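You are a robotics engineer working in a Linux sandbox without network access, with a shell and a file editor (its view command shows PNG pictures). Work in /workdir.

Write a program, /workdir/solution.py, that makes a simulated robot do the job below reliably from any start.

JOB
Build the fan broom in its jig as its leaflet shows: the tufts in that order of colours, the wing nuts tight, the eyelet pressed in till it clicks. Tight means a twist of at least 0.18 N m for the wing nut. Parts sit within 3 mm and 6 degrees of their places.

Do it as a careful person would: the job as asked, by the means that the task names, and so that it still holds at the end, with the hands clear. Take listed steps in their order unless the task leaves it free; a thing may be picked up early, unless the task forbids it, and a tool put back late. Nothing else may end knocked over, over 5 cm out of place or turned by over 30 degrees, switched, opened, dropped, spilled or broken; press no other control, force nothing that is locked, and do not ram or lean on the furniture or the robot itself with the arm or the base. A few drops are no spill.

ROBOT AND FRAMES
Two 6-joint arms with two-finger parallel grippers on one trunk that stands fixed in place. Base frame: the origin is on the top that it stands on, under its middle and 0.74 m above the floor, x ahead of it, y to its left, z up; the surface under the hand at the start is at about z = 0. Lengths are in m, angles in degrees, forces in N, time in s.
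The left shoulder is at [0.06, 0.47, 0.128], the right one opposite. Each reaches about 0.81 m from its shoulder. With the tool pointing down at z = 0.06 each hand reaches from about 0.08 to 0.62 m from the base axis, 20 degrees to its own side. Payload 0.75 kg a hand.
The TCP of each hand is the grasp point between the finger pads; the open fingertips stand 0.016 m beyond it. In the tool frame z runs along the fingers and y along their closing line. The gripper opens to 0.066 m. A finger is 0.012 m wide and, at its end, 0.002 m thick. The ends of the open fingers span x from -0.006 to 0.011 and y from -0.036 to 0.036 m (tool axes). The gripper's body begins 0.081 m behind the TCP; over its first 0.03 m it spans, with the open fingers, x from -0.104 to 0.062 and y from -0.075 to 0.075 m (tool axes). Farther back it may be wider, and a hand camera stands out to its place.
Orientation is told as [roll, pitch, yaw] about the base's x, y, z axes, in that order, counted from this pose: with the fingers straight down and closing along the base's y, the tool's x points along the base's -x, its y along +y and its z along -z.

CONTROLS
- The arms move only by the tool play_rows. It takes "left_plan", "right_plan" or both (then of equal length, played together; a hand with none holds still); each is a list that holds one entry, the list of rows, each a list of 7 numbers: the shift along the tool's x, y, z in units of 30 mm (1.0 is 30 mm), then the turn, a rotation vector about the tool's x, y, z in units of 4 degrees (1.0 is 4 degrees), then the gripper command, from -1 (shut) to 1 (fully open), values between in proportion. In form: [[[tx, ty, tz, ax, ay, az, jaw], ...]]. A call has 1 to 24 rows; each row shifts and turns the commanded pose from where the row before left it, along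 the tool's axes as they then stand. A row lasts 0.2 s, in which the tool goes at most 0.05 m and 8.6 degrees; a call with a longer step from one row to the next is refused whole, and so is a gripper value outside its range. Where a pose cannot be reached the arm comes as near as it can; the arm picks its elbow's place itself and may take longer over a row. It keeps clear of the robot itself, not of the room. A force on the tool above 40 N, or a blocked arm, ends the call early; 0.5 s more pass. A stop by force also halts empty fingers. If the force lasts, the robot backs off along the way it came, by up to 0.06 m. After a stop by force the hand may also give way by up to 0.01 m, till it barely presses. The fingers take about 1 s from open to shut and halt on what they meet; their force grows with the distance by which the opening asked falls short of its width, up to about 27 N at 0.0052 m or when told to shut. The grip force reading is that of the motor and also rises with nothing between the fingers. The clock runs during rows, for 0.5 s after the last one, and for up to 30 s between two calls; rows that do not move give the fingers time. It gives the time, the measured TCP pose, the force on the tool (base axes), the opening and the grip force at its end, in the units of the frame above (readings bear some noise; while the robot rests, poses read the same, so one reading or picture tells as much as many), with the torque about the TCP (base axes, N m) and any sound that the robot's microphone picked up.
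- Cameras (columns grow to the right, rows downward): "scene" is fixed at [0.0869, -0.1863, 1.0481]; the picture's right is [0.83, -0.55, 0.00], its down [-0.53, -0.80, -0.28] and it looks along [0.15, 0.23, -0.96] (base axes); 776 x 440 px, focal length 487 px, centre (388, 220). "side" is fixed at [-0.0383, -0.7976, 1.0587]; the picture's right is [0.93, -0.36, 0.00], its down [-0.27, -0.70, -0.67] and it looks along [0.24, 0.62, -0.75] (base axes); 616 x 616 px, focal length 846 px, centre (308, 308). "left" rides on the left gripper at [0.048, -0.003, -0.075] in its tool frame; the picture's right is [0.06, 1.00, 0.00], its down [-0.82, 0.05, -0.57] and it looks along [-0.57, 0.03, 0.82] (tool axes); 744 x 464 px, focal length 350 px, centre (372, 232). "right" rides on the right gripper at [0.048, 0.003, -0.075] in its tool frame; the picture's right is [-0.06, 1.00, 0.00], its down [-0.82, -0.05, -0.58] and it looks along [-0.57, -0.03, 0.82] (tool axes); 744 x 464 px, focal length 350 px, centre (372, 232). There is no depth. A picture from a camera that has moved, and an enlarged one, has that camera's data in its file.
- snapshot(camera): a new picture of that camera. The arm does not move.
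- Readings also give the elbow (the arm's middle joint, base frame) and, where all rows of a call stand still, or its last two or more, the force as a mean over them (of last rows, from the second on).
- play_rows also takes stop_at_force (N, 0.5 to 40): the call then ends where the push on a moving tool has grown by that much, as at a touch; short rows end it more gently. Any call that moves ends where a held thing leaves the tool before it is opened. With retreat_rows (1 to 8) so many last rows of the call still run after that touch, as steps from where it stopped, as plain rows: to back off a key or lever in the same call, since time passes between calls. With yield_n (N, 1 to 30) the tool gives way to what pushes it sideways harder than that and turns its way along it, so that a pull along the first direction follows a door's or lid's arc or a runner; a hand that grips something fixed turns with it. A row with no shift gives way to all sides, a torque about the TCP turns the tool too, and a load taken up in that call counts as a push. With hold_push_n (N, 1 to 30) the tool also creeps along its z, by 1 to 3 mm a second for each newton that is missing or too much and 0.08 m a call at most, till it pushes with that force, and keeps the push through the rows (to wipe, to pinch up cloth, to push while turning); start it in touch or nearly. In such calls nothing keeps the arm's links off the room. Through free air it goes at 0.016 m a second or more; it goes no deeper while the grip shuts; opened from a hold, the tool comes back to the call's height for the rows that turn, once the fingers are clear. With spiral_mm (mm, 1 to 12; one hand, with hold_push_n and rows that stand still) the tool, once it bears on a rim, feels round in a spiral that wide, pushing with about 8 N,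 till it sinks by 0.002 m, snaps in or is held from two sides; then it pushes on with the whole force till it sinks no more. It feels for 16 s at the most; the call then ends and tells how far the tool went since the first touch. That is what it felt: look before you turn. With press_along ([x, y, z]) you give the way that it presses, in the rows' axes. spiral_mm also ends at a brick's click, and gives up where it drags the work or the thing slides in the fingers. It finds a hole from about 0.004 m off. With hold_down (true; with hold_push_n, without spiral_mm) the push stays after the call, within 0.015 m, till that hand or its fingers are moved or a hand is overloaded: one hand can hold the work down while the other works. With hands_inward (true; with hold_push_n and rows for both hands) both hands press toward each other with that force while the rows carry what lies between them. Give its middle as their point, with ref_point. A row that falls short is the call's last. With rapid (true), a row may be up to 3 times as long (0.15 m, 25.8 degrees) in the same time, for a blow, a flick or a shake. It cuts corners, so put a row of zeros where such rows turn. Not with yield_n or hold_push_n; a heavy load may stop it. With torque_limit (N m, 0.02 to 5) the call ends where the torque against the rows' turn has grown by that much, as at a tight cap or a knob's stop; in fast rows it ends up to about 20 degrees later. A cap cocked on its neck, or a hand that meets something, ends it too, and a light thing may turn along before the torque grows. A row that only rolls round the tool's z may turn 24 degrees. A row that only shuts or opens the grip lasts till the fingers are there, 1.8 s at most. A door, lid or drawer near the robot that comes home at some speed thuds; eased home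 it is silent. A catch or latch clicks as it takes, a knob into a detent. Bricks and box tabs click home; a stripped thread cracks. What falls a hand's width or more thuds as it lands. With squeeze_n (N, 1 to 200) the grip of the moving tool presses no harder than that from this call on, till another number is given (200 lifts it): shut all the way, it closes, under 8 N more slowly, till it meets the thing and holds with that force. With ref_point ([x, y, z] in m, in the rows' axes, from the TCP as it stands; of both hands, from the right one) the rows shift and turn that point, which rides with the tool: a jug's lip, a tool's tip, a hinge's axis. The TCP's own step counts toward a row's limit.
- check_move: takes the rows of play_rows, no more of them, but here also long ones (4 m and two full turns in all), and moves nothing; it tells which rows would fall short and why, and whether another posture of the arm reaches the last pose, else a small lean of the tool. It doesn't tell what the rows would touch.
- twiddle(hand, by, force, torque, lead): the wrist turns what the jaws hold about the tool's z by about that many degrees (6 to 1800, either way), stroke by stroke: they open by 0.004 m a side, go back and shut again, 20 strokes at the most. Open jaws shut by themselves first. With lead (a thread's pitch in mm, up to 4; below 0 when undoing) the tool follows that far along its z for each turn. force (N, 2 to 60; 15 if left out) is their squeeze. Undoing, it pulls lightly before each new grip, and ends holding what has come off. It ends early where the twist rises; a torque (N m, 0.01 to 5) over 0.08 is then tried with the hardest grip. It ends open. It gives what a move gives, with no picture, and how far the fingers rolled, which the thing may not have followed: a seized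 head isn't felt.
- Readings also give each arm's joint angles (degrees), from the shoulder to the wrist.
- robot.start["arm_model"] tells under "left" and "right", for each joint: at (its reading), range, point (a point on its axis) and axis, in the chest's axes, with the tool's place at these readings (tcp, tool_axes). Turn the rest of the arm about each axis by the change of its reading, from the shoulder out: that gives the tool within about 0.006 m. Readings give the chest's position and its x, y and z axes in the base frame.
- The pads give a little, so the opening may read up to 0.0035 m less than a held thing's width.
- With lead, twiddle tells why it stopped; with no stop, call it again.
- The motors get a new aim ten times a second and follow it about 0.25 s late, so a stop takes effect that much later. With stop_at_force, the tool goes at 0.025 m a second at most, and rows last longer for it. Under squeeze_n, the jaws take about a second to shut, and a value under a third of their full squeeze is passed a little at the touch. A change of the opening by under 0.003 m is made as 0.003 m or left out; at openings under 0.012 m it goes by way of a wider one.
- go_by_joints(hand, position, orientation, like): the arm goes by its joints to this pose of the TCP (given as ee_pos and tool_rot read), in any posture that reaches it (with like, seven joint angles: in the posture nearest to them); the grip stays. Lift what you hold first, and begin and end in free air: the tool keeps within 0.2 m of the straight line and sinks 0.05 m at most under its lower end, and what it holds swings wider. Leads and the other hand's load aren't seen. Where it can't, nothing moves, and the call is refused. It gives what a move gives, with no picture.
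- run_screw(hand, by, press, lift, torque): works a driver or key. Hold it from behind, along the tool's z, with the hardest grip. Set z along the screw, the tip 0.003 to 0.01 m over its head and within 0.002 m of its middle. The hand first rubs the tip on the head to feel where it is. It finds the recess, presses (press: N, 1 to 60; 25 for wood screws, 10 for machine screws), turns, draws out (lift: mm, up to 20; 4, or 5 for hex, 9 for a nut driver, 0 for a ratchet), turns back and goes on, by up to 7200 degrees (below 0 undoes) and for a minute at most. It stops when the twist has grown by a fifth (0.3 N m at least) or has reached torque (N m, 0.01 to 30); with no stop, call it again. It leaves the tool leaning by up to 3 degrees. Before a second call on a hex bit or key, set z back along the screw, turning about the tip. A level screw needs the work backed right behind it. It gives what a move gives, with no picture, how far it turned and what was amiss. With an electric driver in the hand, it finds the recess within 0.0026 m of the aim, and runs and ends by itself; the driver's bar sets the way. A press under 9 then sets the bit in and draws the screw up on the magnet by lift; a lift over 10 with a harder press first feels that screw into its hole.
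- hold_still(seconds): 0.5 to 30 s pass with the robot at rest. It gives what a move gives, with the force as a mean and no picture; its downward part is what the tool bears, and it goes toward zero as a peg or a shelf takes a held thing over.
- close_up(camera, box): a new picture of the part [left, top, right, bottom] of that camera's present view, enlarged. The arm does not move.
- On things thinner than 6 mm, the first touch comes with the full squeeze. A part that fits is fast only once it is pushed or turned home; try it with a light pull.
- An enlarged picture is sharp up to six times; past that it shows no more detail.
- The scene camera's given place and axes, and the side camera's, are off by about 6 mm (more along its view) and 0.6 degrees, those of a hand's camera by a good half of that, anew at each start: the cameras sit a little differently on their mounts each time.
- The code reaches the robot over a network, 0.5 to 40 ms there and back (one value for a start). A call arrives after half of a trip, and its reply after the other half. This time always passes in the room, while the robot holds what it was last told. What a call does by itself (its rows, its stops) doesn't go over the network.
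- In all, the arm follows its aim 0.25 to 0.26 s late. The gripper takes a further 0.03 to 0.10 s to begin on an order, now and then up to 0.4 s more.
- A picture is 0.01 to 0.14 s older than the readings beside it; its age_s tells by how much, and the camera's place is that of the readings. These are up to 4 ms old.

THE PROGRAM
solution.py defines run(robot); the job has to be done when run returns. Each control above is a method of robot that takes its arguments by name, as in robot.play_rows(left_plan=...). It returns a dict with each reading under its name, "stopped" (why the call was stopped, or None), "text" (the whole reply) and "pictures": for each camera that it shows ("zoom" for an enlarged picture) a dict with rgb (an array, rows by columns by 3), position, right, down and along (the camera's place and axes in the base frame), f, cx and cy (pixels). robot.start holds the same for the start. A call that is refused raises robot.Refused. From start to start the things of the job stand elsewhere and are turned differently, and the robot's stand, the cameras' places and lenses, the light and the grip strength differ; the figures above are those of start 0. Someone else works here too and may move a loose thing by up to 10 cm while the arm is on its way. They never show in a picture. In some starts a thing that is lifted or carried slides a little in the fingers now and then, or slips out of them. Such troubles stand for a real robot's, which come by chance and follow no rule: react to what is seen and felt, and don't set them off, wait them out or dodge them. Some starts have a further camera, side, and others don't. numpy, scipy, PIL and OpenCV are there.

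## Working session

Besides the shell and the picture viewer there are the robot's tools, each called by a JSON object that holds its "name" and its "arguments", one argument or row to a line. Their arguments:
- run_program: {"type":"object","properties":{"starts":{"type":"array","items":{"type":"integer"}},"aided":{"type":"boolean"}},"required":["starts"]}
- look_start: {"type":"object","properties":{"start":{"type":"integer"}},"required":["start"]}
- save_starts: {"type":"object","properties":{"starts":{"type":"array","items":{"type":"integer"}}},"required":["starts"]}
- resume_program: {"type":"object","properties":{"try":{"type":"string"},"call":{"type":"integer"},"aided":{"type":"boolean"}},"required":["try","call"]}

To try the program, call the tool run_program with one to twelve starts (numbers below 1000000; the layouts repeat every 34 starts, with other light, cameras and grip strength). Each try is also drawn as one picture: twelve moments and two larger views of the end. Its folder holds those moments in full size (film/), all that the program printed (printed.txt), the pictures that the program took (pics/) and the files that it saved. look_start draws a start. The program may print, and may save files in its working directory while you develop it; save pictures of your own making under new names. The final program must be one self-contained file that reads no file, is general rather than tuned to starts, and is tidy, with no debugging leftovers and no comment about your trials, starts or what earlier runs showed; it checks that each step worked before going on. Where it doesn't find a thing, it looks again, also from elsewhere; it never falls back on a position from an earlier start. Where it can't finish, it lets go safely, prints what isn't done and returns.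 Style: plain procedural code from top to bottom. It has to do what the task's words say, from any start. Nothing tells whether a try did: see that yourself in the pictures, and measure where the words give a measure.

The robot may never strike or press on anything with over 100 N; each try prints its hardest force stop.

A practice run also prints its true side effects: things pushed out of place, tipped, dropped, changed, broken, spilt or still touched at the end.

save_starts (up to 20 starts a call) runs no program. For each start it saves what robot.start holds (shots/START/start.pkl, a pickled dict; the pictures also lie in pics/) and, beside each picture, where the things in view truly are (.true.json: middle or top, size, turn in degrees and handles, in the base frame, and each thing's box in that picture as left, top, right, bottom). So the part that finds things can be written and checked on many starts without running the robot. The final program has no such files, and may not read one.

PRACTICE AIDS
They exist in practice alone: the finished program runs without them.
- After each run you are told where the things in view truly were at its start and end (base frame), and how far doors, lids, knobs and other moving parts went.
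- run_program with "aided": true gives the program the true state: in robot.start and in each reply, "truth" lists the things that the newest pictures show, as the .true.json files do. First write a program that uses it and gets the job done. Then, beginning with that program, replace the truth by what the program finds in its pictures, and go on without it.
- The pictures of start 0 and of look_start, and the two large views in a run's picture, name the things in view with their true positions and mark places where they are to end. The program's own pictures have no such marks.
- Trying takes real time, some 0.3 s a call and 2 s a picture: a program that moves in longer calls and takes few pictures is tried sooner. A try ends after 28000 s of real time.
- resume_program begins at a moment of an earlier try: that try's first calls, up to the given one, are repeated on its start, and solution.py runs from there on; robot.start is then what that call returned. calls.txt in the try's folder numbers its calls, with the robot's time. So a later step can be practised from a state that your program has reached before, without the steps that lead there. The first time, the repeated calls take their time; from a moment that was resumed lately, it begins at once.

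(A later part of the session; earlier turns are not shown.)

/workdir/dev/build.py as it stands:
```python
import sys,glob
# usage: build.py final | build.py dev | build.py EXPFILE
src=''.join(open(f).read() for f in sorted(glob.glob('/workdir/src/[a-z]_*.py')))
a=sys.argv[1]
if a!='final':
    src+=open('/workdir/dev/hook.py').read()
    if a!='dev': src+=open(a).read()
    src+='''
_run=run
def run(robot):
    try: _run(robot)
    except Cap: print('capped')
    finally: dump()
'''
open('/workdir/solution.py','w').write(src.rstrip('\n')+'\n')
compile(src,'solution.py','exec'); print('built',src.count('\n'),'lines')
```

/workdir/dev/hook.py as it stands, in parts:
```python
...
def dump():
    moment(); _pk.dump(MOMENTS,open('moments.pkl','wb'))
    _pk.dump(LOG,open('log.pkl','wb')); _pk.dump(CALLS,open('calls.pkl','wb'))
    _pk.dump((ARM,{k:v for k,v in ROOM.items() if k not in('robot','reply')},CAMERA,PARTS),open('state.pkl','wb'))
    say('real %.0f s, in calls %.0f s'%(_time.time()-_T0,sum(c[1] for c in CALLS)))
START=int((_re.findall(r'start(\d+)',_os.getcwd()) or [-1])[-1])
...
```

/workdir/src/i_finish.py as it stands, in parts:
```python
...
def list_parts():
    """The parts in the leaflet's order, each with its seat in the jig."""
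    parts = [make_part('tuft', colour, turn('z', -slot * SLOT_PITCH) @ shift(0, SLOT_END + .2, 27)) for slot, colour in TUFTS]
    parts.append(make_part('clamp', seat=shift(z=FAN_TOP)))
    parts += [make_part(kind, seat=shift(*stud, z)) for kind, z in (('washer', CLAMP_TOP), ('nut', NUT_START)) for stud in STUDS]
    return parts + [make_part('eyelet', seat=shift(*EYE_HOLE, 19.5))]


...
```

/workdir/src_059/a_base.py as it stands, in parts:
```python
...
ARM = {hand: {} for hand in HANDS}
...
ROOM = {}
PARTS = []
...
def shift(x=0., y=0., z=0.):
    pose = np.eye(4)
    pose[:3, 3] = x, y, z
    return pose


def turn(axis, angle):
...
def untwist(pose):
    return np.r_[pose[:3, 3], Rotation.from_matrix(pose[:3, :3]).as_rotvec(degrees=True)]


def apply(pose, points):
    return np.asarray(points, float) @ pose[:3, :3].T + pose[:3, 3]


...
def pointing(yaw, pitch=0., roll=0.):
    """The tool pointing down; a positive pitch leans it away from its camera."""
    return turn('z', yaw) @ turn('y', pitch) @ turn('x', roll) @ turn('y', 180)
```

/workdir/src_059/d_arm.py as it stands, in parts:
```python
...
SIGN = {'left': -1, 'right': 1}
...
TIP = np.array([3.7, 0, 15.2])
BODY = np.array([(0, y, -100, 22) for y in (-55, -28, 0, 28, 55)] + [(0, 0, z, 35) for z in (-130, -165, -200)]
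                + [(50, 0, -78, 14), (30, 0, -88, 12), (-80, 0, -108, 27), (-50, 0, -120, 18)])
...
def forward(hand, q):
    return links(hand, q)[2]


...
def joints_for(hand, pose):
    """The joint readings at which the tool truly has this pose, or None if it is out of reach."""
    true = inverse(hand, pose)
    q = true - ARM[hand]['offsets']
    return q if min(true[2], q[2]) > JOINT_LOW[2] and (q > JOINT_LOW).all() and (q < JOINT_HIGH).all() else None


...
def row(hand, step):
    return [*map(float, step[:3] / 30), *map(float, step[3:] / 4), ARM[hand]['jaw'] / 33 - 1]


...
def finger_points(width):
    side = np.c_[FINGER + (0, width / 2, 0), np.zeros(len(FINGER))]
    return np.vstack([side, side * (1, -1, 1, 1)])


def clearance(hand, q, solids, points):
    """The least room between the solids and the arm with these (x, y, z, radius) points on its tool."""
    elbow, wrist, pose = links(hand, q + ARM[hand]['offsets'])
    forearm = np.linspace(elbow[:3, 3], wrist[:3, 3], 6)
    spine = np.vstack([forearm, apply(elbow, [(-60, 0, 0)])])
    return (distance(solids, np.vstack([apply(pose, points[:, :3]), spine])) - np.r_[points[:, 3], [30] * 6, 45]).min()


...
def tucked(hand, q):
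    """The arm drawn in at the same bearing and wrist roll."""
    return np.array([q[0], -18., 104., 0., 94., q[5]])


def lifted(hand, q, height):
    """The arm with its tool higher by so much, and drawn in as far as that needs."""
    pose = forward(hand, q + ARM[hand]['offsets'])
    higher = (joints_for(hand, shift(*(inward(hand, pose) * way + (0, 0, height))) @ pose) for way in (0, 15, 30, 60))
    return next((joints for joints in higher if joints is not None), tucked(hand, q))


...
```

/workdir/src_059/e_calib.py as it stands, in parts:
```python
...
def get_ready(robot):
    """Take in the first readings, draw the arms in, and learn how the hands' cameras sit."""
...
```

{"name": "run_program", "arguments": {
  "starts": [226,227,228,229,230,231,232,233,234,235,236,237]
}}

```text
start 226: the program ran to its end; ended at 1902 s after 1903 calls; force stops 0; side effects: none; picture: runs/059_start226/film.png
truly, at the start (base frame, m): green bound tuft middle [0.333, 0.317, 0.007], turned -92.0 degrees; red bound tuft middle [0.477, 0.441, 0.007], turned 95.0 degrees; yellow bound tuft middle [0.125, 0.153, 0.007], turned -142.0 degrees; blue bound tuft middle [0.404, 0.399, 0.007], turned -92.0 degrees; yellow bound tuft middle [0.614, 0.351, 0.007], turned 50.0 degrees; red bound tuft middle [0.272, 0.358, 0.007], turned -93.0 degrees; green bound tuft middle [0.319, 0.182, 0.007], turned -177.0 degrees; clamp bar middle [0.296, -0.413, 0.005], turned -94.0 degrees; washer middle [0.51, -0.155, 0.013], turned -90.0 degrees; washer middle [0.511, -0.216, 0.013], turned -87.0 degrees; washer middle [0.513, -0.261, 0.013], turned -91.0 degrees; wing nut middle [0.193, -0.206, 0.007], turned -78.0 degrees; wing nut middle [0.109, -0.074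, 0.007], turned 159.0 degrees; wing nut middle [0.455, -0.336, 0.007], turned -169.0 degrees; hanging eyelet middle [0.167, -0.018, 0.011], turned -90.0 degrees; broom stock middle [0.385, -0.075, 0.033], turned -90.0 degrees
truly, at the end (base frame, m): green bound tuft middle [0.49, 0.056, 0.027], turned -126.0 degrees; red bound tuft middle [0.312, 0.074, 0.027], turned -66.0 degrees; yellow bound tuft middle [0.422, 0.085, 0.027], turned -102.0 degrees; blue bound tuft middle [0.384, 0.089, 0.027], turned -89.0 degrees; yellow bound tuft middle [0.347, 0.085, 0.027], turned -77.0 degrees; red bound tuft middle [0.457, 0.074, 0.027], turned -114.0 degrees; green bound tuft middle [0.28, 0.055, 0.027], turned -53.0 degrees; clamp bar middle [0.385, -0.003, 0.038], turned -90.0 degrees; washer middle [0.386, -0.006, 0.044], turned -142.0 degrees; washer middle [0.303, -0.013, 0.044], turned -54.0 degrees; washer middle [0.468, -0.013, 0.044], turned -117.0 degrees; wing nut middle [0.468, -0.014, 0.055], turned -173.0 degrees; wing nut middle [0.303, -0.014, 0.055], turned 60.0 degrees; wing nut middle [0.385, -0.006, 0.055], turned -171.0 degrees; hanging eyelet middle [0.386, -0.174, 0.029], turned -78.0 degrees; top flange middle [0.375, -0.69, 0.009], turned -90.0 degrees
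The broom is built.

start 227: the program ran to its end; ended at 2158 s after 1816 calls; force stops 1, the hardest at 45 N; side effects: none; picture: runs/059_start227/film.png
truly, at the start (base frame, m): green bound tuft middle [0.281, 0.274, 0.007], turned -90.0 degrees; red bound tuft middle [0.518, 0.292, 0.007], turned 127.0 degrees; yellow bound tuft middle [-0.001, 0.18, 0.007], turned -156.0 degrees; blue bound tuft middle [0.403, 0.29, 0.007], turned -90.0 degrees; yellow bound tuft middle [0.204, 0.125, 0.007], turned -5.0 degrees; red bound tuft middle [0.163, 0.277, 0.007], turned -103.0 degrees; green bound tuft middle [0.336, 0.253, 0.007], turned -88.0 degrees; clamp bar middle [0.571, -0.415, 0.005], turned -57.0 degrees; washer middle [0.46, -0.205, 0.013], turned -90.0 degrees; washer middle [0.46, -0.26, 0.013], turned -90.0 degrees; washer middle [0.46, -0.315, 0.013], turned -90.0 degrees; wing nut middle [0.278, -0.325, 0.007], turned -93.0 degrees; wing nut middle [0.149, -0.031, 0.007], turned 99.0 degrees; wing nut middle [0.175, -0.118, 0.007], turned 83.0 degrees; hanging eyelet middle [0.333, -0.411, 0.011], turned -166.0 degrees; broom stock middle [0.335, -0.125, 0.033], turned -90.0 degrees
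truly, at the end (base frame, m): green bound tuft middle [0.442, 0.003, 0.027], turned -127.0 degrees; red bound tuft middle [0.264, 0.023, 0.027], turned -66.0 degrees; yellow bound tuft middle [0.299, 0.035, 0.027], turned -78.0 degrees; blue bound tuft middle [0.336, 0.038, 0.027], turned -90.0 degrees; yellow bound tuft middle [0.373, 0.034, 0.027], turned -102.0 degrees; red bound tuft middle [0.409, 0.022, 0.027], turned -114.0 degrees; green bound tuft middle [0.231, 0.004, 0.027], turned -54.0 degrees; clamp bar middle [0.336, -0.054, 0.038], turned -90.0 degrees; washer middle [0.419, -0.065, 0.044], turned 124.0 degrees; washer middle [0.253, -0.063, 0.044], turned -56.0 degrees; washer middle [0.336, -0.057, 0.044], turned -31.0 degrees; wing nut middle [0.253, -0.064, 0.055], turned 36.0 degrees; wing nut middle [0.418, -0.065, 0.055], turned -175.0 degrees; wing nut middle [0.336, -0.057, 0.055], turned -132.0 degrees; hanging eyelet middle [0.334, -0.225, 0.029], turned -177.0 degrees; top flange middle [0.325, -0.74, 0.009], turned -90.0 degrees
The broom is built.

start 228: the program ran to its end; ended at 623 s after 899 calls; force stops 0; side effects: none; picture: runs/059_start228/film.png
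truly, at the start (base frame, m): green bound tuft middle [0.252, 0.372, 0.007], turned -83.0 degrees; red bound tuft middle [0.457, 0.18, 0.007], turned -167.0 degrees; yellow bound tuft middle [0.085, 0.315, 0.007], turned -168.0 degrees; blue bound tuft middle [0.455, 0.352, 0.007], turned -96.0 degrees; yellow bound tuft middle [0.606, 0.357, 0.007], turned -179.0 degrees; red bound tuft middle [0.122, 0.056, 0.007], turned 91.0 degrees; green bound tuft middle [0.358, 0.334, 0.007], turned -118.0 degrees; clamp bar middle [0.187, -0.311, 0.005], turned -125.0 degrees; washer middle [0.51, -0.155, 0.013], turned -90.0 degrees; washer middle [0.511, -0.206, 0.013], turned -86.0 degrees; washer middle [0.51, -0.265, 0.013], turned -90.0 degrees; wing nut middle [0.191, -0.107, 0.007], turned 131.0 degrees; wing nut middle [0.222, -0.04, 0.007], turned -19.0 degrees; wing nut middle [0.141, -0.167, 0.007], turned 72.0 degrees; hanging eyelet middle [0.545, 0.049, 0.011], turned -64.0 degrees; broom stock middle [0.385, -0.075, 0.033], turned -90.0 degrees
truly, at the end (base frame, m): green bound tuft middle [0.252, 0.372, 0.007], turned -83.0 degrees; red bound tuft middle [0.315, 0.072, 0.027], turned -66.0 degrees; yellow bound tuft middle [0.423, 0.083, 0.027], turned -102.0 degrees; blue bound tuft middle [0.386, 0.088, 0.027], turned -90.0 degrees; yellow bound tuft middle [0.349, 0.084, 0.027], turned -78.0 degrees; red bound tuft middle [0.071, -0.018, 0.007], turned 94.0 degrees; green bound tuft middle [0.358, 0.334, 0.007], turned -118.0 degrees; clamp bar middle [0.187, -0.311, 0.005], turned -125.0 degrees; washer middle [0.51, -0.155, 0.013], turned -90.0 degrees; washer middle [0.511, -0.206, 0.013], turned -86.0 degrees; washer middle [0.51, -0.265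, 0.013], turned -90.0 degrees; wing nut middle [0.191, -0.107, 0.007], turned 131.0 degrees; wing nut middle [0.222, -0.04, 0.007], turned -19.0 degrees; wing nut middle [0.141, -0.167, 0.007], turned 72.0 degrees; hanging eyelet middle [0.545, 0.049, 0.011], turned -64.0 degrees; broom stock middle [0.386, -0.075, 0.033], turned -90.0 degrees
capped

start 229: the program ran to its end; ended at 2078 s after 1901 calls; force stops 0; side effects: none; picture: runs/059_start229/film.png
truly, at the start (base frame, m): green bound tuft middle [0.34, 0.337, 0.007], turned -69.0 degrees; red bound tuft middle [0.505, 0.323, 0.007], turned -89.0 degrees; yellow bound tuft middle [0.137, 0.289, 0.007], turned 28.0 degrees; blue bound tuft middle [0.438, 0.348, 0.007], turned -88.0 degrees; yellow bound tuft middle [0.632, 0.378, 0.007], turned -157.0 degrees; red bound tuft middle [0.347, 0.193, 0.007], turned -163.0 degrees; green bound tuft middle [0.127, 0.104, 0.007], turned 117.0 degrees; clamp bar middle [0.365, -0.422, 0.005], turned -178.0 degrees; washer middle [0.512, -0.161, 0.013], turned -90.0 degrees; washer middle [0.51, -0.21, 0.013], turned -90.0 degrees; washer middle [0.51, -0.265, 0.013], turned -90.0 degrees; wing nut middle [0.193, -0.285, 0.007], turned -154.0 degrees; wing nut middle [0.291, -0.222, 0.007], turned -14.0 degrees; wing nut middle [0.257, -0.272, 0.007], turned -16.0 degrees; hanging eyelet middle [0.237, -0.04, 0.011], turned -128.0 degrees; broom stock middle [0.385, -0.075, 0.033], turned -90.0 degrees
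truly, at the end (base frame, m): green bound tuft middle [0.49, 0.056, 0.027], turned -125.0 degrees; red bound tuft middle [0.46, 0.073, 0.027], turned -115.0 degrees; yellow bound tuft middle [0.348, 0.085, 0.027], turned -77.0 degrees; blue bound tuft middle [0.385, 0.09, 0.027], turned -89.0 degrees; yellow bound tuft middle [0.422, 0.086, 0.027], turned -101.0 degrees; red bound tuft middle [0.312, 0.073, 0.027], turned -65.0 degrees; green bound tuft middle [0.281, 0.056, 0.027], turned -54.0 degrees; clamp bar middle [0.386, -0.003, 0.038], turned -90.0 degrees; washer middle [0.469, -0.013, 0.044], turned 54.0 degrees; washer middle [0.386, -0.006, 0.044], turned 68.0 degrees; washer middle [0.304, -0.013, 0.044], turned 97.0 degrees; wing nut middle [0.468, -0.014, 0.055], turned -172.0 degrees; wing nut middle [0.303, -0.013, 0.055], turned -97.0 degrees; wing nut middle [0.386, -0.006, 0.055], turned -172.0 degrees; hanging eyelet middle [0.385, -0.174, 0.029], turned 175.0 degrees; top flange middle [0.375, -0.69, 0.009], turned -90.0 degrees
The broom is built.

start 230: the program ran to its end; ended at 2086 s after 1779 calls; force stops 0; side effects: none; picture: runs/059_start230/film.png
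truly, at the start (base frame, m): green bound tuft middle [0.331, 0.339, 0.007], turned -88.0 degrees; red bound tuft middle [0.493, 0.324, 0.007], turned -90.0 degrees; yellow bound tuft middle [0.241, 0.241, 0.007], turned -90.0 degrees; blue bound tuft middle [0.439, 0.333, 0.007], turned -90.0 degrees; yellow bound tuft middle [0.654, 0.376, 0.007], turned -58.0 degrees; red bound tuft middle [0.055, 0.184, 0.007], turned 132.0 degrees; green bound tuft middle [0.385, 0.324, 0.007], turned -90.0 degrees; clamp bar middle [0.353, -0.369, 0.005], turned 92.0 degrees; washer middle [0.51, -0.155, 0.013], turned -90.0 degrees; washer middle [0.51, -0.21, 0.013], turned -90.0 degrees; washer middle [0.508, -0.262, 0.013], turned -92.0 degrees; wing nut middle [0.176, 0.004, 0.007], turned -102.0 degrees; wing nut middle [0.086, -0.271, 0.007], turned -43.0 degrees; wing nut middle [0.533, -0.033, 0.007], turned 86.0 degrees; hanging eyelet middle [0.566, -0.227, 0.011], turned 135.0 degrees; broom stock middle [0.385, -0.075, 0.033], turned -90.0 degrees
truly, at the end (base frame, m): green bound tuft middle [0.282, 0.055, 0.027], turned -54.0 degrees; red bound tuft middle [0.46, 0.074, 0.027], turned -115.0 degrees; yellow bound tuft middle [0.348, 0.085, 0.027], turned -77.0 degrees; blue bound tuft middle [0.385, 0.089, 0.027], turned -89.0 degrees; yellow bound tuft middle [0.424, 0.086, 0.027], turned -103.0 degrees; red bound tuft middle [0.313, 0.073, 0.027], turned -65.0 degrees; green bound tuft middle [0.491, 0.056, 0.027], turned -126.0 degrees; clamp bar middle [0.387, -0.002, 0.038], turned -90.0 degrees; washer middle [0.304, -0.012, 0.044], turned 63.0 degrees; washer middle [0.386, -0.005, 0.044], turned -99.0 degrees; washer middle [0.469, -0.013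, 0.044], turned -119.0 degrees; wing nut middle [0.469, -0.014, 0.055], turned 169.0 degrees; wing nut middle [0.386, -0.006, 0.055], turned 18.0 degrees; wing nut middle [0.303, -0.013, 0.055], turned 22.0 degrees; hanging eyelet middle [0.385, -0.174, 0.029], turned -76.0 degrees; top flange middle [0.375, -0.69, 0.009], turned -90.0 degrees
The broom is built.

start 231: the program ran to its end; ended at 2001 s after 2160 calls; force stops 1, the hardest at 45 N; side effects: none; picture: runs/059_start231/film.png
truly, at the start (base frame, m): green bound tuft middle [0.281, 0.274, 0.007], turned -90.0 degrees; red bound tuft middle [0.374, 0.116, 0.007], turned -180.0 degrees; yellow bound tuft middle [0.138, 0.251, 0.007], turned -70.0 degrees; blue bound tuft middle [0.432, 0.295, 0.007], turned -97.0 degrees; yellow bound tuft middle [0.56, 0.337, 0.007], turned 116.0 degrees; red bound tuft middle [0.183, 0.092, 0.007], turned 22.0 degrees; green bound tuft middle [0.343, 0.299, 0.007], turned -86.0 degrees; clamp bar middle [0.508, -0.384, 0.005], turned -14.0 degrees; washer middle [0.461, -0.211, 0.013], turned -95.0 degrees; washer middle [0.46, -0.26, 0.013], turned -90.0 degrees; washer middle [0.46, -0.315, 0.013], turned -90.0 degrees; wing nut middle [0.249, -0.313, 0.007], turned 80.0 degrees; wing nut middle [0.059, -0.231, 0.007], turned 132.0 degrees; wing nut middle [0.158, 0.005, 0.007], turned 119.0 degrees; hanging eyelet middle [0.133, -0.197, 0.011], turned -169.0 degrees; broom stock middle [0.335, -0.125, 0.033], turned -90.0 degrees
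truly, at the end (base frame, m): green bound tuft middle [0.232, 0.006, 0.027], turned -54.0 degrees; red bound tuft middle [0.264, 0.024, 0.027], turned -66.0 degrees; yellow bound tuft middle [0.374, 0.036, 0.027], turned -102.0 degrees; blue bound tuft middle [0.337, 0.04, 0.027], turned -90.0 degrees; yellow bound tuft middle [0.3, 0.036, 0.027], turned -78.0 degrees; red bound tuft middle [0.408, 0.024, 0.027], turned -113.0 degrees; green bound tuft middle [0.443, 0.005, 0.027], turned -127.0 degrees; clamp bar middle [0.337, -0.052, 0.038], turned -91.0 degrees; washer middle [0.336, -0.056, 0.044], turned -142.0 degrees; washer middle [0.254, -0.061, 0.044], turned -135.0 degrees; washer middle [0.419, -0.063, 0.044], turned 7.0 degrees; wing nut middle [0.254, -0.062, 0.055], turned 18.0 degrees; wing nut middle [0.336, -0.056, 0.055], turned 0.0 degrees; wing nut middle [0.419, -0.064, 0.055], turned -14.0 degrees; hanging eyelet middle [0.334, -0.224, 0.029], turned -130.0 degrees; top flange middle [0.325, -0.74, 0.009], turned -90.0 degrees
The broom is built.

start 232: the program ran to its end; ended at 2362 s after 2309 calls; force stops 0; side effects: none; picture: runs/059_start232/film.png
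truly, at the start (base frame, m): green bound tuft middle [0.281, 0.274, 0.007], turned -90.0 degrees; red bound tuft middle [0.404, 0.201, 0.007], turned 86.0 degrees; yellow bound tuft middle [0.034, 0.149, 0.007], turned 96.0 degrees; blue bound tuft middle [0.178, 0.131, 0.007], turned -9.0 degrees; yellow bound tuft middle [0.456, 0.394, 0.007], turned 52.0 degrees; red bound tuft middle [0.168, 0.299, 0.007], turned -74.0 degrees; green bound tuft middle [0.335, 0.274, 0.007], turned -90.0 degrees; clamp bar middle [0.25, -0.352, 0.005], turned 22.0 degrees; washer middle [0.46, -0.205, 0.013], turned -90.0 degrees; washer middle [0.459, -0.276, 0.013], turned -88.0 degrees; washer middle [0.46, -0.315, 0.013], turned -90.0 degrees; wing nut middle [0.162, -0.067, 0.007], turned -104.0 degrees; wing nut middle [0.469, -0.133, 0.007], turned 60.0 degrees; wing nut middle [0.041, -0.167, 0.007], turned -31.0 degrees; hanging eyelet middle [0.358, -0.417, 0.011], turned 85.0 degrees; broom stock middle [0.335, -0.125, 0.033], turned -90.0 degrees
truly, at the end (base frame, m): green bound tuft middle [0.442, 0.004, 0.027], turned -127.0 degrees; red bound tuft middle [0.264, 0.023, 0.027], turned -67.0 degrees; yellow bound tuft middle [0.375, 0.033, 0.027], turned -103.0 degrees; blue bound tuft middle [0.336, 0.04, 0.027], turned -90.0 degrees; yellow bound tuft middle [0.298, 0.035, 0.027], turned -78.0 degrees; red bound tuft middle [0.411, 0.023, 0.027], turned -115.0 degrees; green bound tuft middle [0.231, 0.006, 0.027], turned -54.0 degrees; clamp bar middle [0.336, -0.054, 0.038], turned -91.0 degrees; washer middle [0.335, -0.056, 0.044], turned -54.0 degrees; washer middle [0.253, -0.063, 0.044], turned -130.0 degrees; washer middle [0.418, -0.065, 0.044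], turned 6.0 degrees; wing nut middle [0.419, -0.066, 0.055], turned -168.0 degrees; wing nut middle [0.336, -0.057, 0.055], turned 21.0 degrees; wing nut middle [0.254, -0.064, 0.055], turned 97.0 degrees; hanging eyelet middle [0.334, -0.225, 0.029], turned 84.0 degrees; top flange middle [0.325, -0.74, 0.009], turned -90.0 degrees
The broom is built.

start 233: the program ran to its end; ended at 2142 s after 2210 calls; force stops 0; side effects: none; picture: runs/059_start233/film.png
truly, at the start (base frame, m): green bound tuft middle [0.331, 0.424, 0.007], turned -90.0 degrees; red bound tuft middle [0.511, 0.531, 0.007], turned -76.0 degrees; yellow bound tuft middle [0.045, 0.22, 0.007], turned 113.0 degrees; blue bound tuft middle [0.502, 0.339, 0.007], turned -80.0 degrees; yellow bound tuft middle [0.615, 0.435, 0.007], turned -80.0 degrees; red bound tuft middle [0.186, 0.356, 0.007], turned -97.0 degrees; green bound tuft middle [0.418, 0.392, 0.007], turned -97.0 degrees; clamp bar middle [0.439, -0.374, 0.005], turned 5.0 degrees; washer middle [0.51, -0.055, 0.013], turned -90.0 degrees; washer middle [0.507, -0.114, 0.013], turned -94.0 degrees; washer middle [0.51, -0.165, 0.013], turned -90.0 degrees; wing nut middle [0.211, 0.207, 0.007], turned -144.0 degrees; wing nut middle [0.285, -0.148, 0.007], turned -4.0 degrees; wing nut middle [0.076, -0.065, 0.007], turned -86.0 degrees; hanging eyelet middle [0.139, -0.053, 0.011], turned 153.0 degrees; top flange middle [0.375, -0.59, 0.009], turned -90.0 degrees
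truly, at the end (base frame, m): green bound tuft middle [0.489, 0.157, 0.027], turned -124.0 degrees; red bound tuft middle [0.312, 0.174, 0.027], turned -65.0 degrees; yellow bound tuft middle [0.347, 0.185, 0.027], turned -76.0 degrees; blue bound tuft middle [0.384, 0.189, 0.027], turned -89.0 degrees; yellow bound tuft middle [0.422, 0.186, 0.027], turned -101.0 degrees; red bound tuft middle [0.458, 0.174, 0.027], turned -113.0 degrees; green bound tuft middle [0.281, 0.156, 0.027], turned -54.0 degrees; clamp bar middle [0.385, 0.098, 0.038], turned -90.0 degrees; washer middle [0.469, 0.087, 0.044], turned -91.0 degrees; washer middle [0.304, 0.088, 0.044], turned -122.0 degrees; washer middle [0.386, 0.095, 0.044], turned -96.0 degrees; wing nut middle [0.386, 0.094, 0.055], turned 95.0 degrees; wing nut middle [0.303, 0.087, 0.055], turned 56.0 degrees; wing nut middle [0.468, 0.087, 0.055], turned -89.0 degrees; hanging eyelet middle [0.385, -0.074, 0.029], turned 159.0 degrees; top flange middle [0.375, -0.59, 0.009], turned -90.0 degrees
The broom is built.

start 234: the program ran to its end; ended at 1864 s after 1609 calls; force stops 1, the hardest at 45 N; side effects: none; picture: runs/059_start234/film.png
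truly, at the start (base frame, m): green bound tuft middle [0.233, 0.297, 0.007], turned -99.0 degrees; red bound tuft middle [0.446, 0.222, 0.007], turned -94.0 degrees; yellow bound tuft middle [0.093, 0.195, 0.007], turned 141.0 degrees; blue bound tuft middle [0.389, 0.274, 0.007], turned -90.0 degrees; yellow bound tuft middle [0.583, 0.273, 0.007], turned -27.0 degrees; red bound tuft middle [0.304, 0.141, 0.007], turned 6.0 degrees; green bound tuft middle [0.329, 0.299, 0.007], turned -95.0 degrees; clamp bar middle [0.417, -0.451, 0.005], turned 39.0 degrees; washer middle [0.461, -0.212, 0.013], turned -95.0 degrees; washer middle [0.46, -0.26, 0.013], turned -90.0 degrees; washer middle [0.46, -0.315, 0.013], turned -90.0 degrees; wing nut middle [0.165, -0.041, 0.007], turned -51.0 degrees; wing nut middle [0.179, -0.098, 0.007], turned 84.0 degrees; wing nut middle [0.091, -0.21, 0.007], turned 86.0 degrees; hanging eyelet middle [0.15, -0.168, 0.011], turned 70.0 degrees; broom stock middle [0.335, -0.125, 0.033], turned -90.0 degrees
truly, at the end (base frame, m): green bound tuft middle [0.441, 0.005, 0.027], turned -126.0 degrees; red bound tuft middle [0.409, 0.023, 0.027], turned -115.0 degrees; yellow bound tuft middle [0.372, 0.034, 0.027], turned -102.0 degrees; blue bound tuft middle [0.336, 0.038, 0.027], turned -90.0 degrees; yellow bound tuft middle [0.299, 0.034, 0.027], turned -78.0 degrees; red bound tuft middle [0.263, 0.023, 0.027], turned -66.0 degrees; green bound tuft middle [0.231, 0.005, 0.027], turned -54.0 degrees; clamp bar middle [0.336, -0.053, 0.038], turned -90.0 degrees; washer middle [0.419, -0.064, 0.044], turned -51.0 degrees; washer middle [0.336, -0.057, 0.044], turned -114.0 degrees; washer middle [0.253, -0.063, 0.044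], turned -112.0 degrees; wing nut middle [0.336, -0.057, 0.055], turned -111.0 degrees; wing nut middle [0.253, -0.064, 0.055], turned 125.0 degrees; wing nut middle [0.418, -0.065, 0.055], turned -176.0 degrees; hanging eyelet middle [0.335, -0.225, 0.029], turned 105.0 degrees; top flange middle [0.325, -0.74, 0.009], turned -90.0 degrees
The broom is built.

start 235: the program ran to its end; ended at 2051 s after 1680 calls; force stops 0; side effects: none; picture: runs/059_start235/film.png
truly, at the start (base frame, m): green bound tuft middle [0.34, 0.349, 0.007], turned -84.0 degrees; red bound tuft middle [0.478, 0.344, 0.007], turned -89.0 degrees; yellow bound tuft middle [0.1, 0.185, 0.007], turned -116.0 degrees; blue bound tuft middle [0.414, 0.311, 0.007], turned -84.0 degrees; yellow bound tuft middle [0.601, 0.344, 0.007], turned 66.0 degrees; red bound tuft middle [0.255, 0.332, 0.007], turned -73.0 degrees; green bound tuft middle [0.277, 0.196, 0.007], turned 3.0 degrees; clamp bar middle [0.387, -0.406, 0.005], turned 149.0 degrees; washer middle [0.51, -0.155, 0.013], turned -90.0 degrees; washer middle [0.51, -0.21, 0.013], turned -90.0 degrees; washer middle [0.508, -0.267, 0.013], turned -88.0 degrees; wing nut middle [0.526, -0.064, 0.007], turned -11.0 degrees; wing nut middle [0.195, -0.026, 0.007], turned -160.0 degrees; wing nut middle [0.308, -0.242, 0.007], turned -147.0 degrees; hanging eyelet middle [0.184, -0.122, 0.011], turned 46.0 degrees; broom stock middle [0.385, -0.075, 0.033], turned -90.0 degrees
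truly, at the end (base frame, m): green bound tuft middle [0.49, 0.057, 0.027], turned -126.0 degrees; red bound tuft middle [0.313, 0.074, 0.027], turned -66.0 degrees; yellow bound tuft middle [0.422, 0.086, 0.027], turned -102.0 degrees; blue bound tuft middle [0.384, 0.09, 0.027], turned -89.0 degrees; yellow bound tuft middle [0.347, 0.085, 0.027], turned -77.0 degrees; red bound tuft middle [0.458, 0.074, 0.027], turned -114.0 degrees; green bound tuft middle [0.28, 0.055, 0.027], turned -54.0 degrees; clamp bar middle [0.386, -0.002, 0.038], turned -90.0 degrees; washer middle [0.303, -0.013, 0.044], turned -148.0 degrees; washer middle [0.468, -0.012, 0.044], turned 24.0 degrees; washer middle [0.385, -0.006, 0.044], turned -96.0 degrees; wing nut middle [0.468, -0.013, 0.055], turned 4.0 degrees; wing nut middle [0.385, -0.006, 0.055], turned 0.0 degrees; wing nut middle [0.303, -0.013, 0.055], turned 176.0 degrees; hanging eyelet middle [0.386, -0.174, 0.029], turned 70.0 degrees; top flange middle [0.375, -0.69, 0.009], turned -90.0 degrees
The broom is built.

start 236: the program ran to its end; ended at 2014 s after 1870 calls; force stops 1, the hardest at 45 N; side effects: none; picture: runs/059_start236/film.png
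truly, at the start (base frame, m): green bound tuft middle [0.227, 0.383, 0.007], turned -93.0 degrees; red bound tuft middle [0.458, 0.398, 0.007], turned -87.0 degrees; yellow bound tuft middle [0.11, -0.145, 0.007], turned 99.0 degrees; blue bound tuft middle [0.43, 0.193, 0.007], turned -113.0 degrees; yellow bound tuft middle [0.24, 0.125, 0.007], turned 6.0 degrees; red bound tuft middle [0.121, 0.325, 0.007], turned -119.0 degrees; green bound tuft middle [0.301, 0.32, 0.007], turned -99.0 degrees; clamp bar middle [0.38, -0.499, 0.005], turned -40.0 degrees; washer middle [0.46, -0.205, 0.013], turned -90.0 degrees; washer middle [0.46, -0.26, 0.013], turned -90.0 degrees; washer middle [0.46, -0.315, 0.013], turned -90.0 degrees; wing nut middle [0.38, -0.272, 0.007], turned 85.0 degrees; wing nut middle [0.174, 0.051, 0.007], turned 16.0 degrees; wing nut middle [0.154, -0.284, 0.007], turned 165.0 degrees; hanging eyelet middle [0.185, -0.176, 0.011], turned -64.0 degrees; broom stock middle [0.335, -0.125, 0.033], turned -90.0 degrees
truly, at the end (base frame, m): green bound tuft middle [0.443, 0.002, 0.027], turned -128.0 degrees; red bound tuft middle [0.409, 0.022, 0.027], turned -114.0 degrees; yellow bound tuft middle [0.374, 0.034, 0.027], turned -102.0 degrees; blue bound tuft middle [0.336, 0.038, 0.027], turned -90.0 degrees; yellow bound tuft middle [0.299, 0.034, 0.027], turned -78.0 degrees; red bound tuft middle [0.263, 0.022, 0.027], turned -65.0 degrees; green bound tuft middle [0.231, 0.005, 0.027], turned -54.0 degrees; clamp bar middle [0.337, -0.054, 0.038], turned -90.0 degrees; washer middle [0.336, -0.056, 0.044], turned -58.0 degrees; washer middle [0.419, -0.065, 0.044], turned -15.0 degrees; washer middle [0.254, -0.063, 0.044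], turned -108.0 degrees; wing nut middle [0.419, -0.065, 0.055], turned 159.0 degrees; wing nut middle [0.254, -0.064, 0.055], turned -164.0 degrees; wing nut middle [0.336, -0.057, 0.055], turned 163.0 degrees; hanging eyelet middle [0.334, -0.225, 0.029], turned -58.0 degrees; top flange middle [0.325, -0.74, 0.009], turned -90.0 degrees
The broom is built.

start 237: the program ran to its end; ended at 1958 s after 1718 calls; force stops 0; side effects: none; picture: runs/059_start237/film.png
truly, at the start (base frame, m): green bound tuft middle [0.322, 0.37, 0.007], turned -85.0 degrees; red bound tuft middle [0.5, 0.32, 0.007], turned -88.0 degrees; yellow bound tuft middle [0.194, 0.316, 0.007], turned -144.0 degrees; blue bound tuft middle [0.439, 0.324, 0.007], turned -90.0 degrees; yellow bound tuft middle [0.644, 0.366, 0.007], turned -124.0 degrees; red bound tuft middle [0.161, 0.069, 0.007], turned 26.0 degrees; green bound tuft middle [0.385, 0.324, 0.007], turned -90.0 degrees; clamp bar middle [0.466, -0.406, 0.005], turned 176.0 degrees; washer middle [0.511, -0.166, 0.013], turned -88.0 degrees; washer middle [0.507, -0.225, 0.013], turned -91.0 degrees; washer middle [0.51, -0.265, 0.013], turned -90.0 degrees; wing nut middle [0.185, -0.086, 0.007], turned -156.0 degrees; wing nut middle [0.288, -0.328, 0.007], turned 23.0 degrees; wing nut middle [0.331, -0.443, 0.007], turned 22.0 degrees; hanging eyelet middle [0.569, -0.348, 0.011], turned -73.0 degrees; broom stock middle [0.385, -0.075, 0.033], turned -90.0 degrees
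truly, at the end (base frame, m): green bound tuft middle [0.279, 0.054, 0.027], turned -53.0 degrees; red bound tuft middle [0.311, 0.072, 0.027], turned -65.0 degrees; yellow bound tuft middle [0.346, 0.085, 0.027], turned -77.0 degrees; blue bound tuft middle [0.384, 0.09, 0.027], turned -90.0 degrees; yellow bound tuft middle [0.422, 0.085, 0.027], turned -102.0 degrees; red bound tuft middle [0.457, 0.074, 0.027], turned -114.0 degrees; green bound tuft middle [0.488, 0.056, 0.027], turned -125.0 degrees; clamp bar middle [0.385, -0.003, 0.038], turned -90.0 degrees; washer middle [0.385, -0.006, 0.044], turned -115.0 degrees; washer middle [0.303, -0.014, 0.044], turned -82.0 degrees; washer middle [0.467, -0.013, 0.044], turned -113.0 degrees; wing nut middle [0.385, -0.007, 0.055], turned -166.0 degrees; wing nut middle [0.302, -0.015, 0.055], turned 33.0 degrees; wing nut middle [0.467, -0.014, 0.055], turned -178.0 degrees; hanging eyelet middle [0.385, -0.175, 0.029], turned 22.0 degrees; top flange middle [0.375, -0.69, 0.009], turned -90.0 degrees
The broom is built.
```

```bash
cd /workdir; python3 dev/sum.py 59 2>&1 | cut -c1-1100; grep -vE "recognise|  fit|sink|lower|look_at_seat|held" runs/059_start228/log.txt | tail -52 | cut -c1-200
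```

```text
== 226 S Gl@21 BL@26+ YL@37{left arm did not get there: stopped in row}SI YL@41+ YL@52+ RL@63+ RL@74+ GL@85+ GL@96+ cR@107+ wR@121+ wR@135~+ wR@149+ nr@163 nR@168+T nr@190 nR@195+T nl@217 nR@222+T eR@244+<snap>P real 3969 s
== 227 S Yl@28 BL@33- BL@42+ YL@53+ YL@64+ RL@75+ RL@86+ GL@99+ GL@112+ cR@125+ wR@139+ wR@153+ wR@167+ nr@181 nR@186+T nr@208{fingers missed nut} nr@210{moved}SI nr@213 nR@218+T nr@240 nR@245+T er@267{eyelet moved}SI eR@296+[ the force on the tool pa]<snap>P real 4148 s
== 228 S Rl@25 BL@30+ YL@41+ YL@52+ RL@63+ RL@74{red tuft moved}SI{no plan ([62, 32, 7], -175, 0) cpu 2.0}{red tuft lies where no hand can take it}SI{no plan ([62, 32, 7], -175, 0) cpu 2.2}{red tuft lies where no hand can take it}s!{red tuft was not found}SI{no plan ([64, 35, 7], -175, 0) cpu 2.3}{red tuft lies where no hand can take it}SI{no plan ([64, 35, 7], -175, 0) cpu 2.1}{red tuft lies where no hand can take it}{capped} real 825 s
== 229 S Rl@21 BL@26+ YL@37+ YL@48+ RL@59+ RL@70+ GL@81+ GL@92+ cR@103+ wR@119+ wR@135~+ wR@151+ nr@167{moved}SI nr@170 nl@175 nR@180+T nr@206 nR@211+T nr@237 nR@242+T eR@268+<snap>P real 4044 s
== 230 S BL@28+ YL@39+ YL@50+ RL@61+ RL@72+ GL@83+ GL@94~+ cR@105+ wR@119+ wR@133+ wR@147+ nl@161? nl@162 nR@167+T nr@191 nr@196 nR@201+T nwr@227? nwr@228 nl@233 nR@238+T eR@264+<snap>P real 4060 s
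== 231 S Rl@29~~ Rl@34 BL@39+ YL@50+ YL@61+ RL@72+ RL@83+ GL@94+ GL@105+ cR@116+ wR@130+ wR@144+ wR@158+ nl@172? nl@173 nl@178 nR@183+T nr@205 nR@210+T nr@234 nR@239+T eR@261+[ the force on the tool pa]<snap>P real 4314 s
== 232 S Rl@24 BL@29+ YL@40+ YL@51+ RL@62+ RL@73+ GL@86+ GL@99+ cR@112+ wR@126+ wR@140+ wR@154+ nr@168u{sits askew in fingers} nr@172? nr@173{slip}SI nl@177 nl@182 nR@187+T nr@211 nr@216 nR@221+{[2,2.2]}L>TT nr@263 nR@268+T eR@294+<snap>P real 4608 s
== 233 S nl@29 BL@34+ YL@45+ YL@56+ RL@67+ RL@78~+ GL@89+ GL@106+ cr@123 cL@128+ wR@146+ wR@164+ wR@182+ nl@200 nl@205 nL@210+T nL@240+T nr@270 nL@275+T eR@307+<snap>P real 4091 s
== 234 S Rl@20 BL@25+ YL@36~+ YL@47+ RL@58+ RL@69+ GL@80+ GL@91+ cR@104+ wR@118+ wR@132+ wR@146+ nr@160 nR@165+T nr@187 nR@192+T nr@214 nR@219+T eR@241+[ the force on the tool pa]<snap>P real 3839 s
== 235 S BL@27+ YL@38+ YL@49+ RL@60+ RL@71~+ GL@82+ GL@93~+ cR@108+ wR@124+ wR@140+ wR@156+ nwr@172 nr@177 nR@182+T nl@208 nR@213+T nr@239? nr@240 nR@245+T eR@271+<snap>P real 3974 s
== 236 S Yl@30{yellow tuft moved}SI Yl@34 nwr@39 BL@44+ YL@55+ YR@66+ RL@77+ RL@88+ GL@99+ GL@110+ cR@123+ wR@137+ wR@151+ wR@165+ nwr@177 nr@182 nR@187+T nr@209 nR@214+T nr@236 nR@241+T eR@263+[ the force on the tool pa]<snap>P real 4018 s
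== 237 S BL@25+ YL@36+ YL@47+ RL@58+ RL@69~+ GL@80+ GL@91{green tuft moved}SI GL@93+ cR@104+ wR@120+ wR@136+ wR@152+ nr@168 nR@173+T nr@199? nr@200 nR@205+T nr@231 nR@236+T eR@262+<snap>P real 3868 s
[661 t366 p77] plan TROUBLE no plan ([62, 32, 7], -175, 0) cpu 2.2
[661 t366 p77] bring TROUBLE the red tuft lies where no hand can take it
[665 t373 p78] scan left missing ['tuft']
[669 t376 p79] scan left missing ['tuft']
[673 t382 p80] scan left missing ['tuft']
[676 t386 p81] scan scene missing ['tuft'] cpu 2.8
[677 t386 p82] scan side missing ['tuft'] cpu 2.2
[681 t396 p83] scan left missing ['tuft']
[685 t401 p84] scan left missing ['tuft']
[689 t406 p85] scan left missing ['tuft']
[693 t413 p86] scan left missing ['tuft']
[697 t420 p87] scan left missing ['tuft']
[701 t426 p88] scan left missing ['tuft']
[705 t431 p89] scan left missing ['tuft']
[709 t437 p90] scan left missing ['tuft']
[714 t446 p91] scan left missing ['tuft']
[718 t453 p92] scan left missing ['tuft']
[722 t461 p93] scan left missing ['tuft']
[726 t466 p94] scan left missing ['tuft']
[730 t474 p95] scan left missing ['tuft']
[736 t483 p96] scan right missing ['tuft']
[740 t488 p97] scan right missing ['tuft']
[744 t495 p98] scan right missing ['tuft']
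[748 t502 p99] scan right missing ['tuft']
[752 t508 p100] scan right missing ['tuft']
[756 t514 p101] scan right missing ['tuft']
[760 t520 p102] scan right missing ['tuft']
[764 t524 p103] scan right missing ['tuft']
[768 t531 p104] scan right missing ['tuft']
[772 t538 p105] scan right missing ['tuft']
[777 t549 p106] scan right missing ['tuft']
[781 t554 p107] scan right missing ['tuft']
[785 t558 p108] scan right missing ['tuft']
[789 t565 p109] scan right missing ['tuft']
[789 t565 p109] search False [('tuft', None)] cpu 24.7
[789 t565 p109] bring TROUBLE the red tuft was not found
[795 t574 p110] scan left missing ['tuft']
[799 t578 p111] scan left missing ['tuft']
[805 t589 p112] scan right missing []
[805 t589 p112] search True [('tuft', ([64, 35, 7], -175, 0))]
[805 t589 p112] inspect ([64, 35, 7], -175, 0) [0. 0. 1.] []
[844 t589 p112] plan TROUBLE no plan ([64, 35, 7], -175, 0) cpu 2.3
[844 t589 p112] bring TROUBLE the red tuft lies where no hand can take it
[850 t605 p113] scan left missing ['tuft']
[854 t608 p114] scan left missing ['tuft']
[860 t620 p115] scan right missing []
[860 t620 p115] search True [('tuft', ([64, 35, 7], -175, 0))]
[860 t620 p115] inspect ([64, 35, 7], -175, 0) [0. 0. 1.] []
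[899 t620 p115] plan TROUBLE no plan ([64, 35, 7], -175, 0) cpu 2.1
[899 t620 p115] bring TROUBLE the red tuft lies where no hand can take it
[899 t620 p115] CAP TROUBLE capped
[899 t620 p115] real 825 s, in calls 600 s
```

View /workdir/runs/059_start228/film.png

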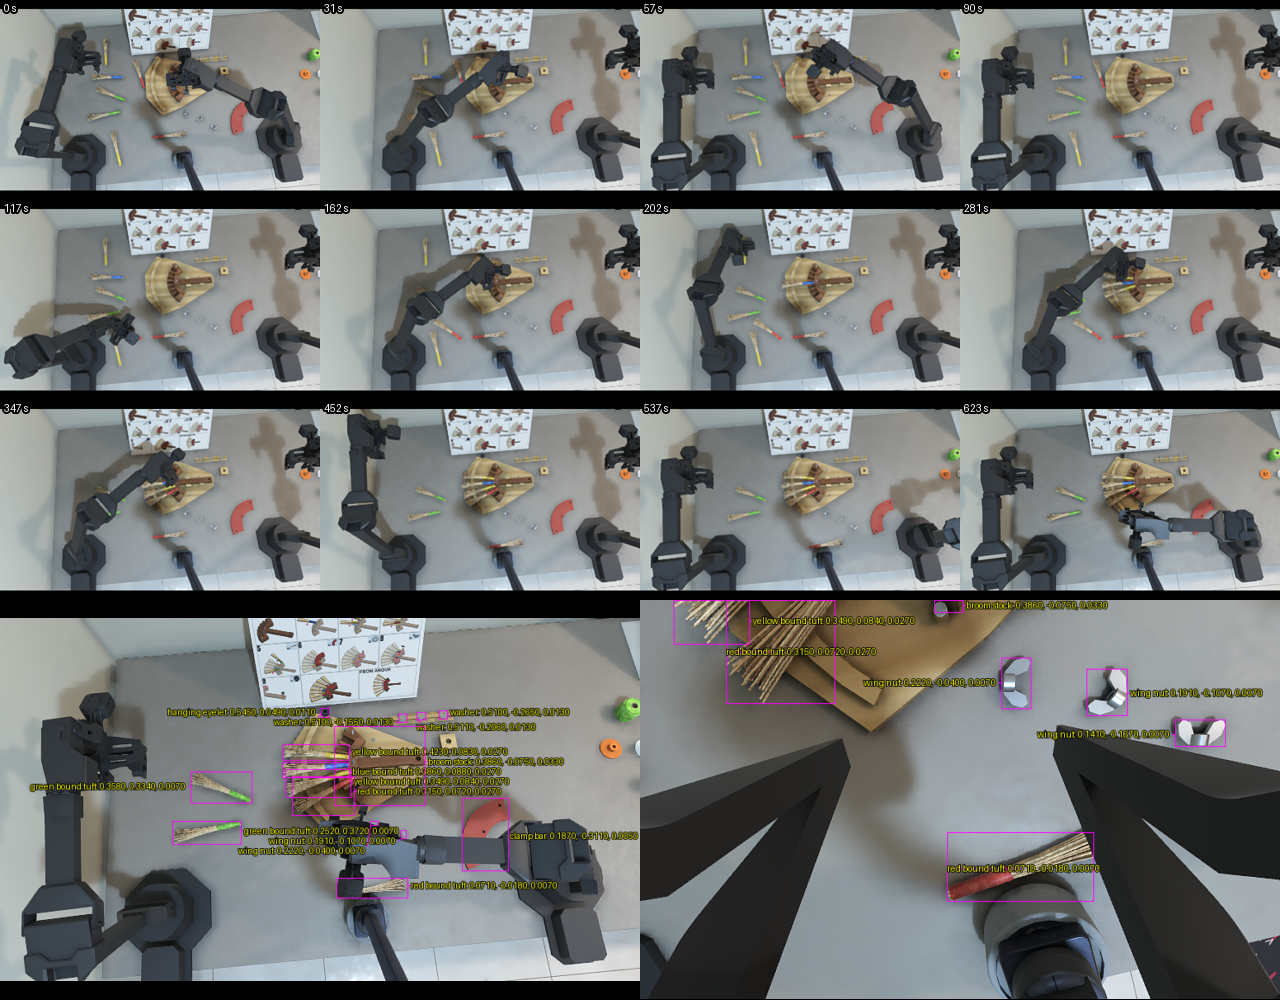

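```bash
cd /workdir; sed -n '74,76p;615,622p;860,866p' runs/059_start228/calls.txt | cut -c1-260; grep -n "check_move" -r exp/*.py | cut -c1-140; grep -B3 -A6 "was not where" runs/059_start228/log.txt | head -24 | cut -c1-200; cat exp/mend.py | head -20
```

```text
74 107.2 s play_rows
75 108.2 s play_rows
76 109.3 s play_rows
615 360.8 s check_move
616 360.9 s check_move
617 360.9 s check_move
618 361.2 s check_move
619 361.2 s check_move
620 361.3 s check_move
621 361.4 s check_move
622 361.4 s check_move
860 619.8 s snapshot
861 620.6 s check_move
862 620.6 s check_move
863 620.7 s check_move
864 620.7 s check_move
865 620.8 s check_move
866 620.8 s check_move
exp/r1.py:7:    print(robot.check_move(right_plan=[rows])['text'][:900])
exp/r2.py:22:        try: rep=robot.check_move(**{hand+'_plan':[rows]})
[564 t347 p74] stray_tufts [0.3, -0.2, -0.2, -0.2]
[601 t347 p74] plan ===== red tuft ([117, 110, 7], -175, 0) left seat w13/24 lean 7,7 cost 0
[605 t354 p75]   fit fit_coloured tuft 0.00 0 [0. 0. 0. 0. 0. 0.]
[605 t354 p75] find_again TROUBLE the red tuft was not where it had been seen
[605 t354 p75] pick TROUBLE the red tuft was not where it had been seen
[605 t354 p75] bring TROUBLE the red tuft was not where it had been seen
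[609 t359 p76] scan left missing []
[609 t359 p76] search True [('tuft', ([62, 32, 7], -175, 0))]
[609 t359 p76] inspect ([62, 32, 7], -175, 0) [0. 0. 1.] []
[633 t359 p76] plan TROUBLE no plan ([62, 32, 7], -175, 0) cpu 2.0
[633 t359 p76] bring TROUBLE the red tuft lies where no hand can take it
[637 t366 p77] scan left missing []
CAP_REAL=1500
def run(robot):
    global _T0; _T0=_time.time(); PARTS[:]=list_parts(); restore(robot,52)
    for p in seated('nut'): p['fast']=True
    try:
        keep_trying(5,mend_tufts)
        keep_trying(3,advance,unfinished()[0])
        keep_trying(1,mend_tufts)
    finally: dump()
```

```bash
cd /workdir; cat > exp/mast.py <<'EOF'
import random
def ask(hand,q):
    stops = [ARM[hand]['q'], tucked(hand, ARM[hand]['q']), tucked(hand, q), lifted(hand, q, 90), q]
    poses = [ARM[hand]['sent']] + [forward(hand, a + (b - a) * k / 4) for a, b in zip(stops, stops[1:]) for k in range(1, 5)]
    rows = [row(hand, untwist(inv(a) @ b)) for a, b in zip(poses, poses[1:])]
    return ROOM['robot'].check_move(**{hand + '_plan': [rows]})['text']
def run(robot):
    PARTS[:]=list_parts(); get_ready(robot); rng=np.random.default_rng(START); out=[]; t0=_time.time()
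    hand='left' if START%2 else 'right'
    while _time.time()-t0<420:
        rho=rng.uniform(55,135); phi=rng.uniform(-30,150)*-SIGN[hand]; lam=rng.uniform(0,62); psi=rng.uniform(0,360); yaw=rng.uniform(0,360)
        pose=shift(rho*np.cos(np.radians(phi)),rho*np.sin(np.radians(phi)),3)@turn('z',psi)@turn('y',lam)@pointing(yaw)@shift(*-TIP)
        q=joints_for(hand,pose)
        if q is None: continue
        pts=np.vstack([BODY,finger_points(30)])
        if (apply(pose,BODY[:,:3])[:,2]-BODY[:,3]).min()<4 or clearance(hand,q,ROOM['tall'],pts)<0: continue
        try: out.append((hand,q,pose,ask(hand,q)))
        except robot.Refused as e: out.append((hand,q,pose,'REFUSED '+str(e)))
    _pk.dump(out,open('mast.pkl','wb')); print(len(out),sum('fall short' in o[3] for o in out))
EOF
python3 dev/build.py exp/mast.py
```

```text
built 2478 lines
```

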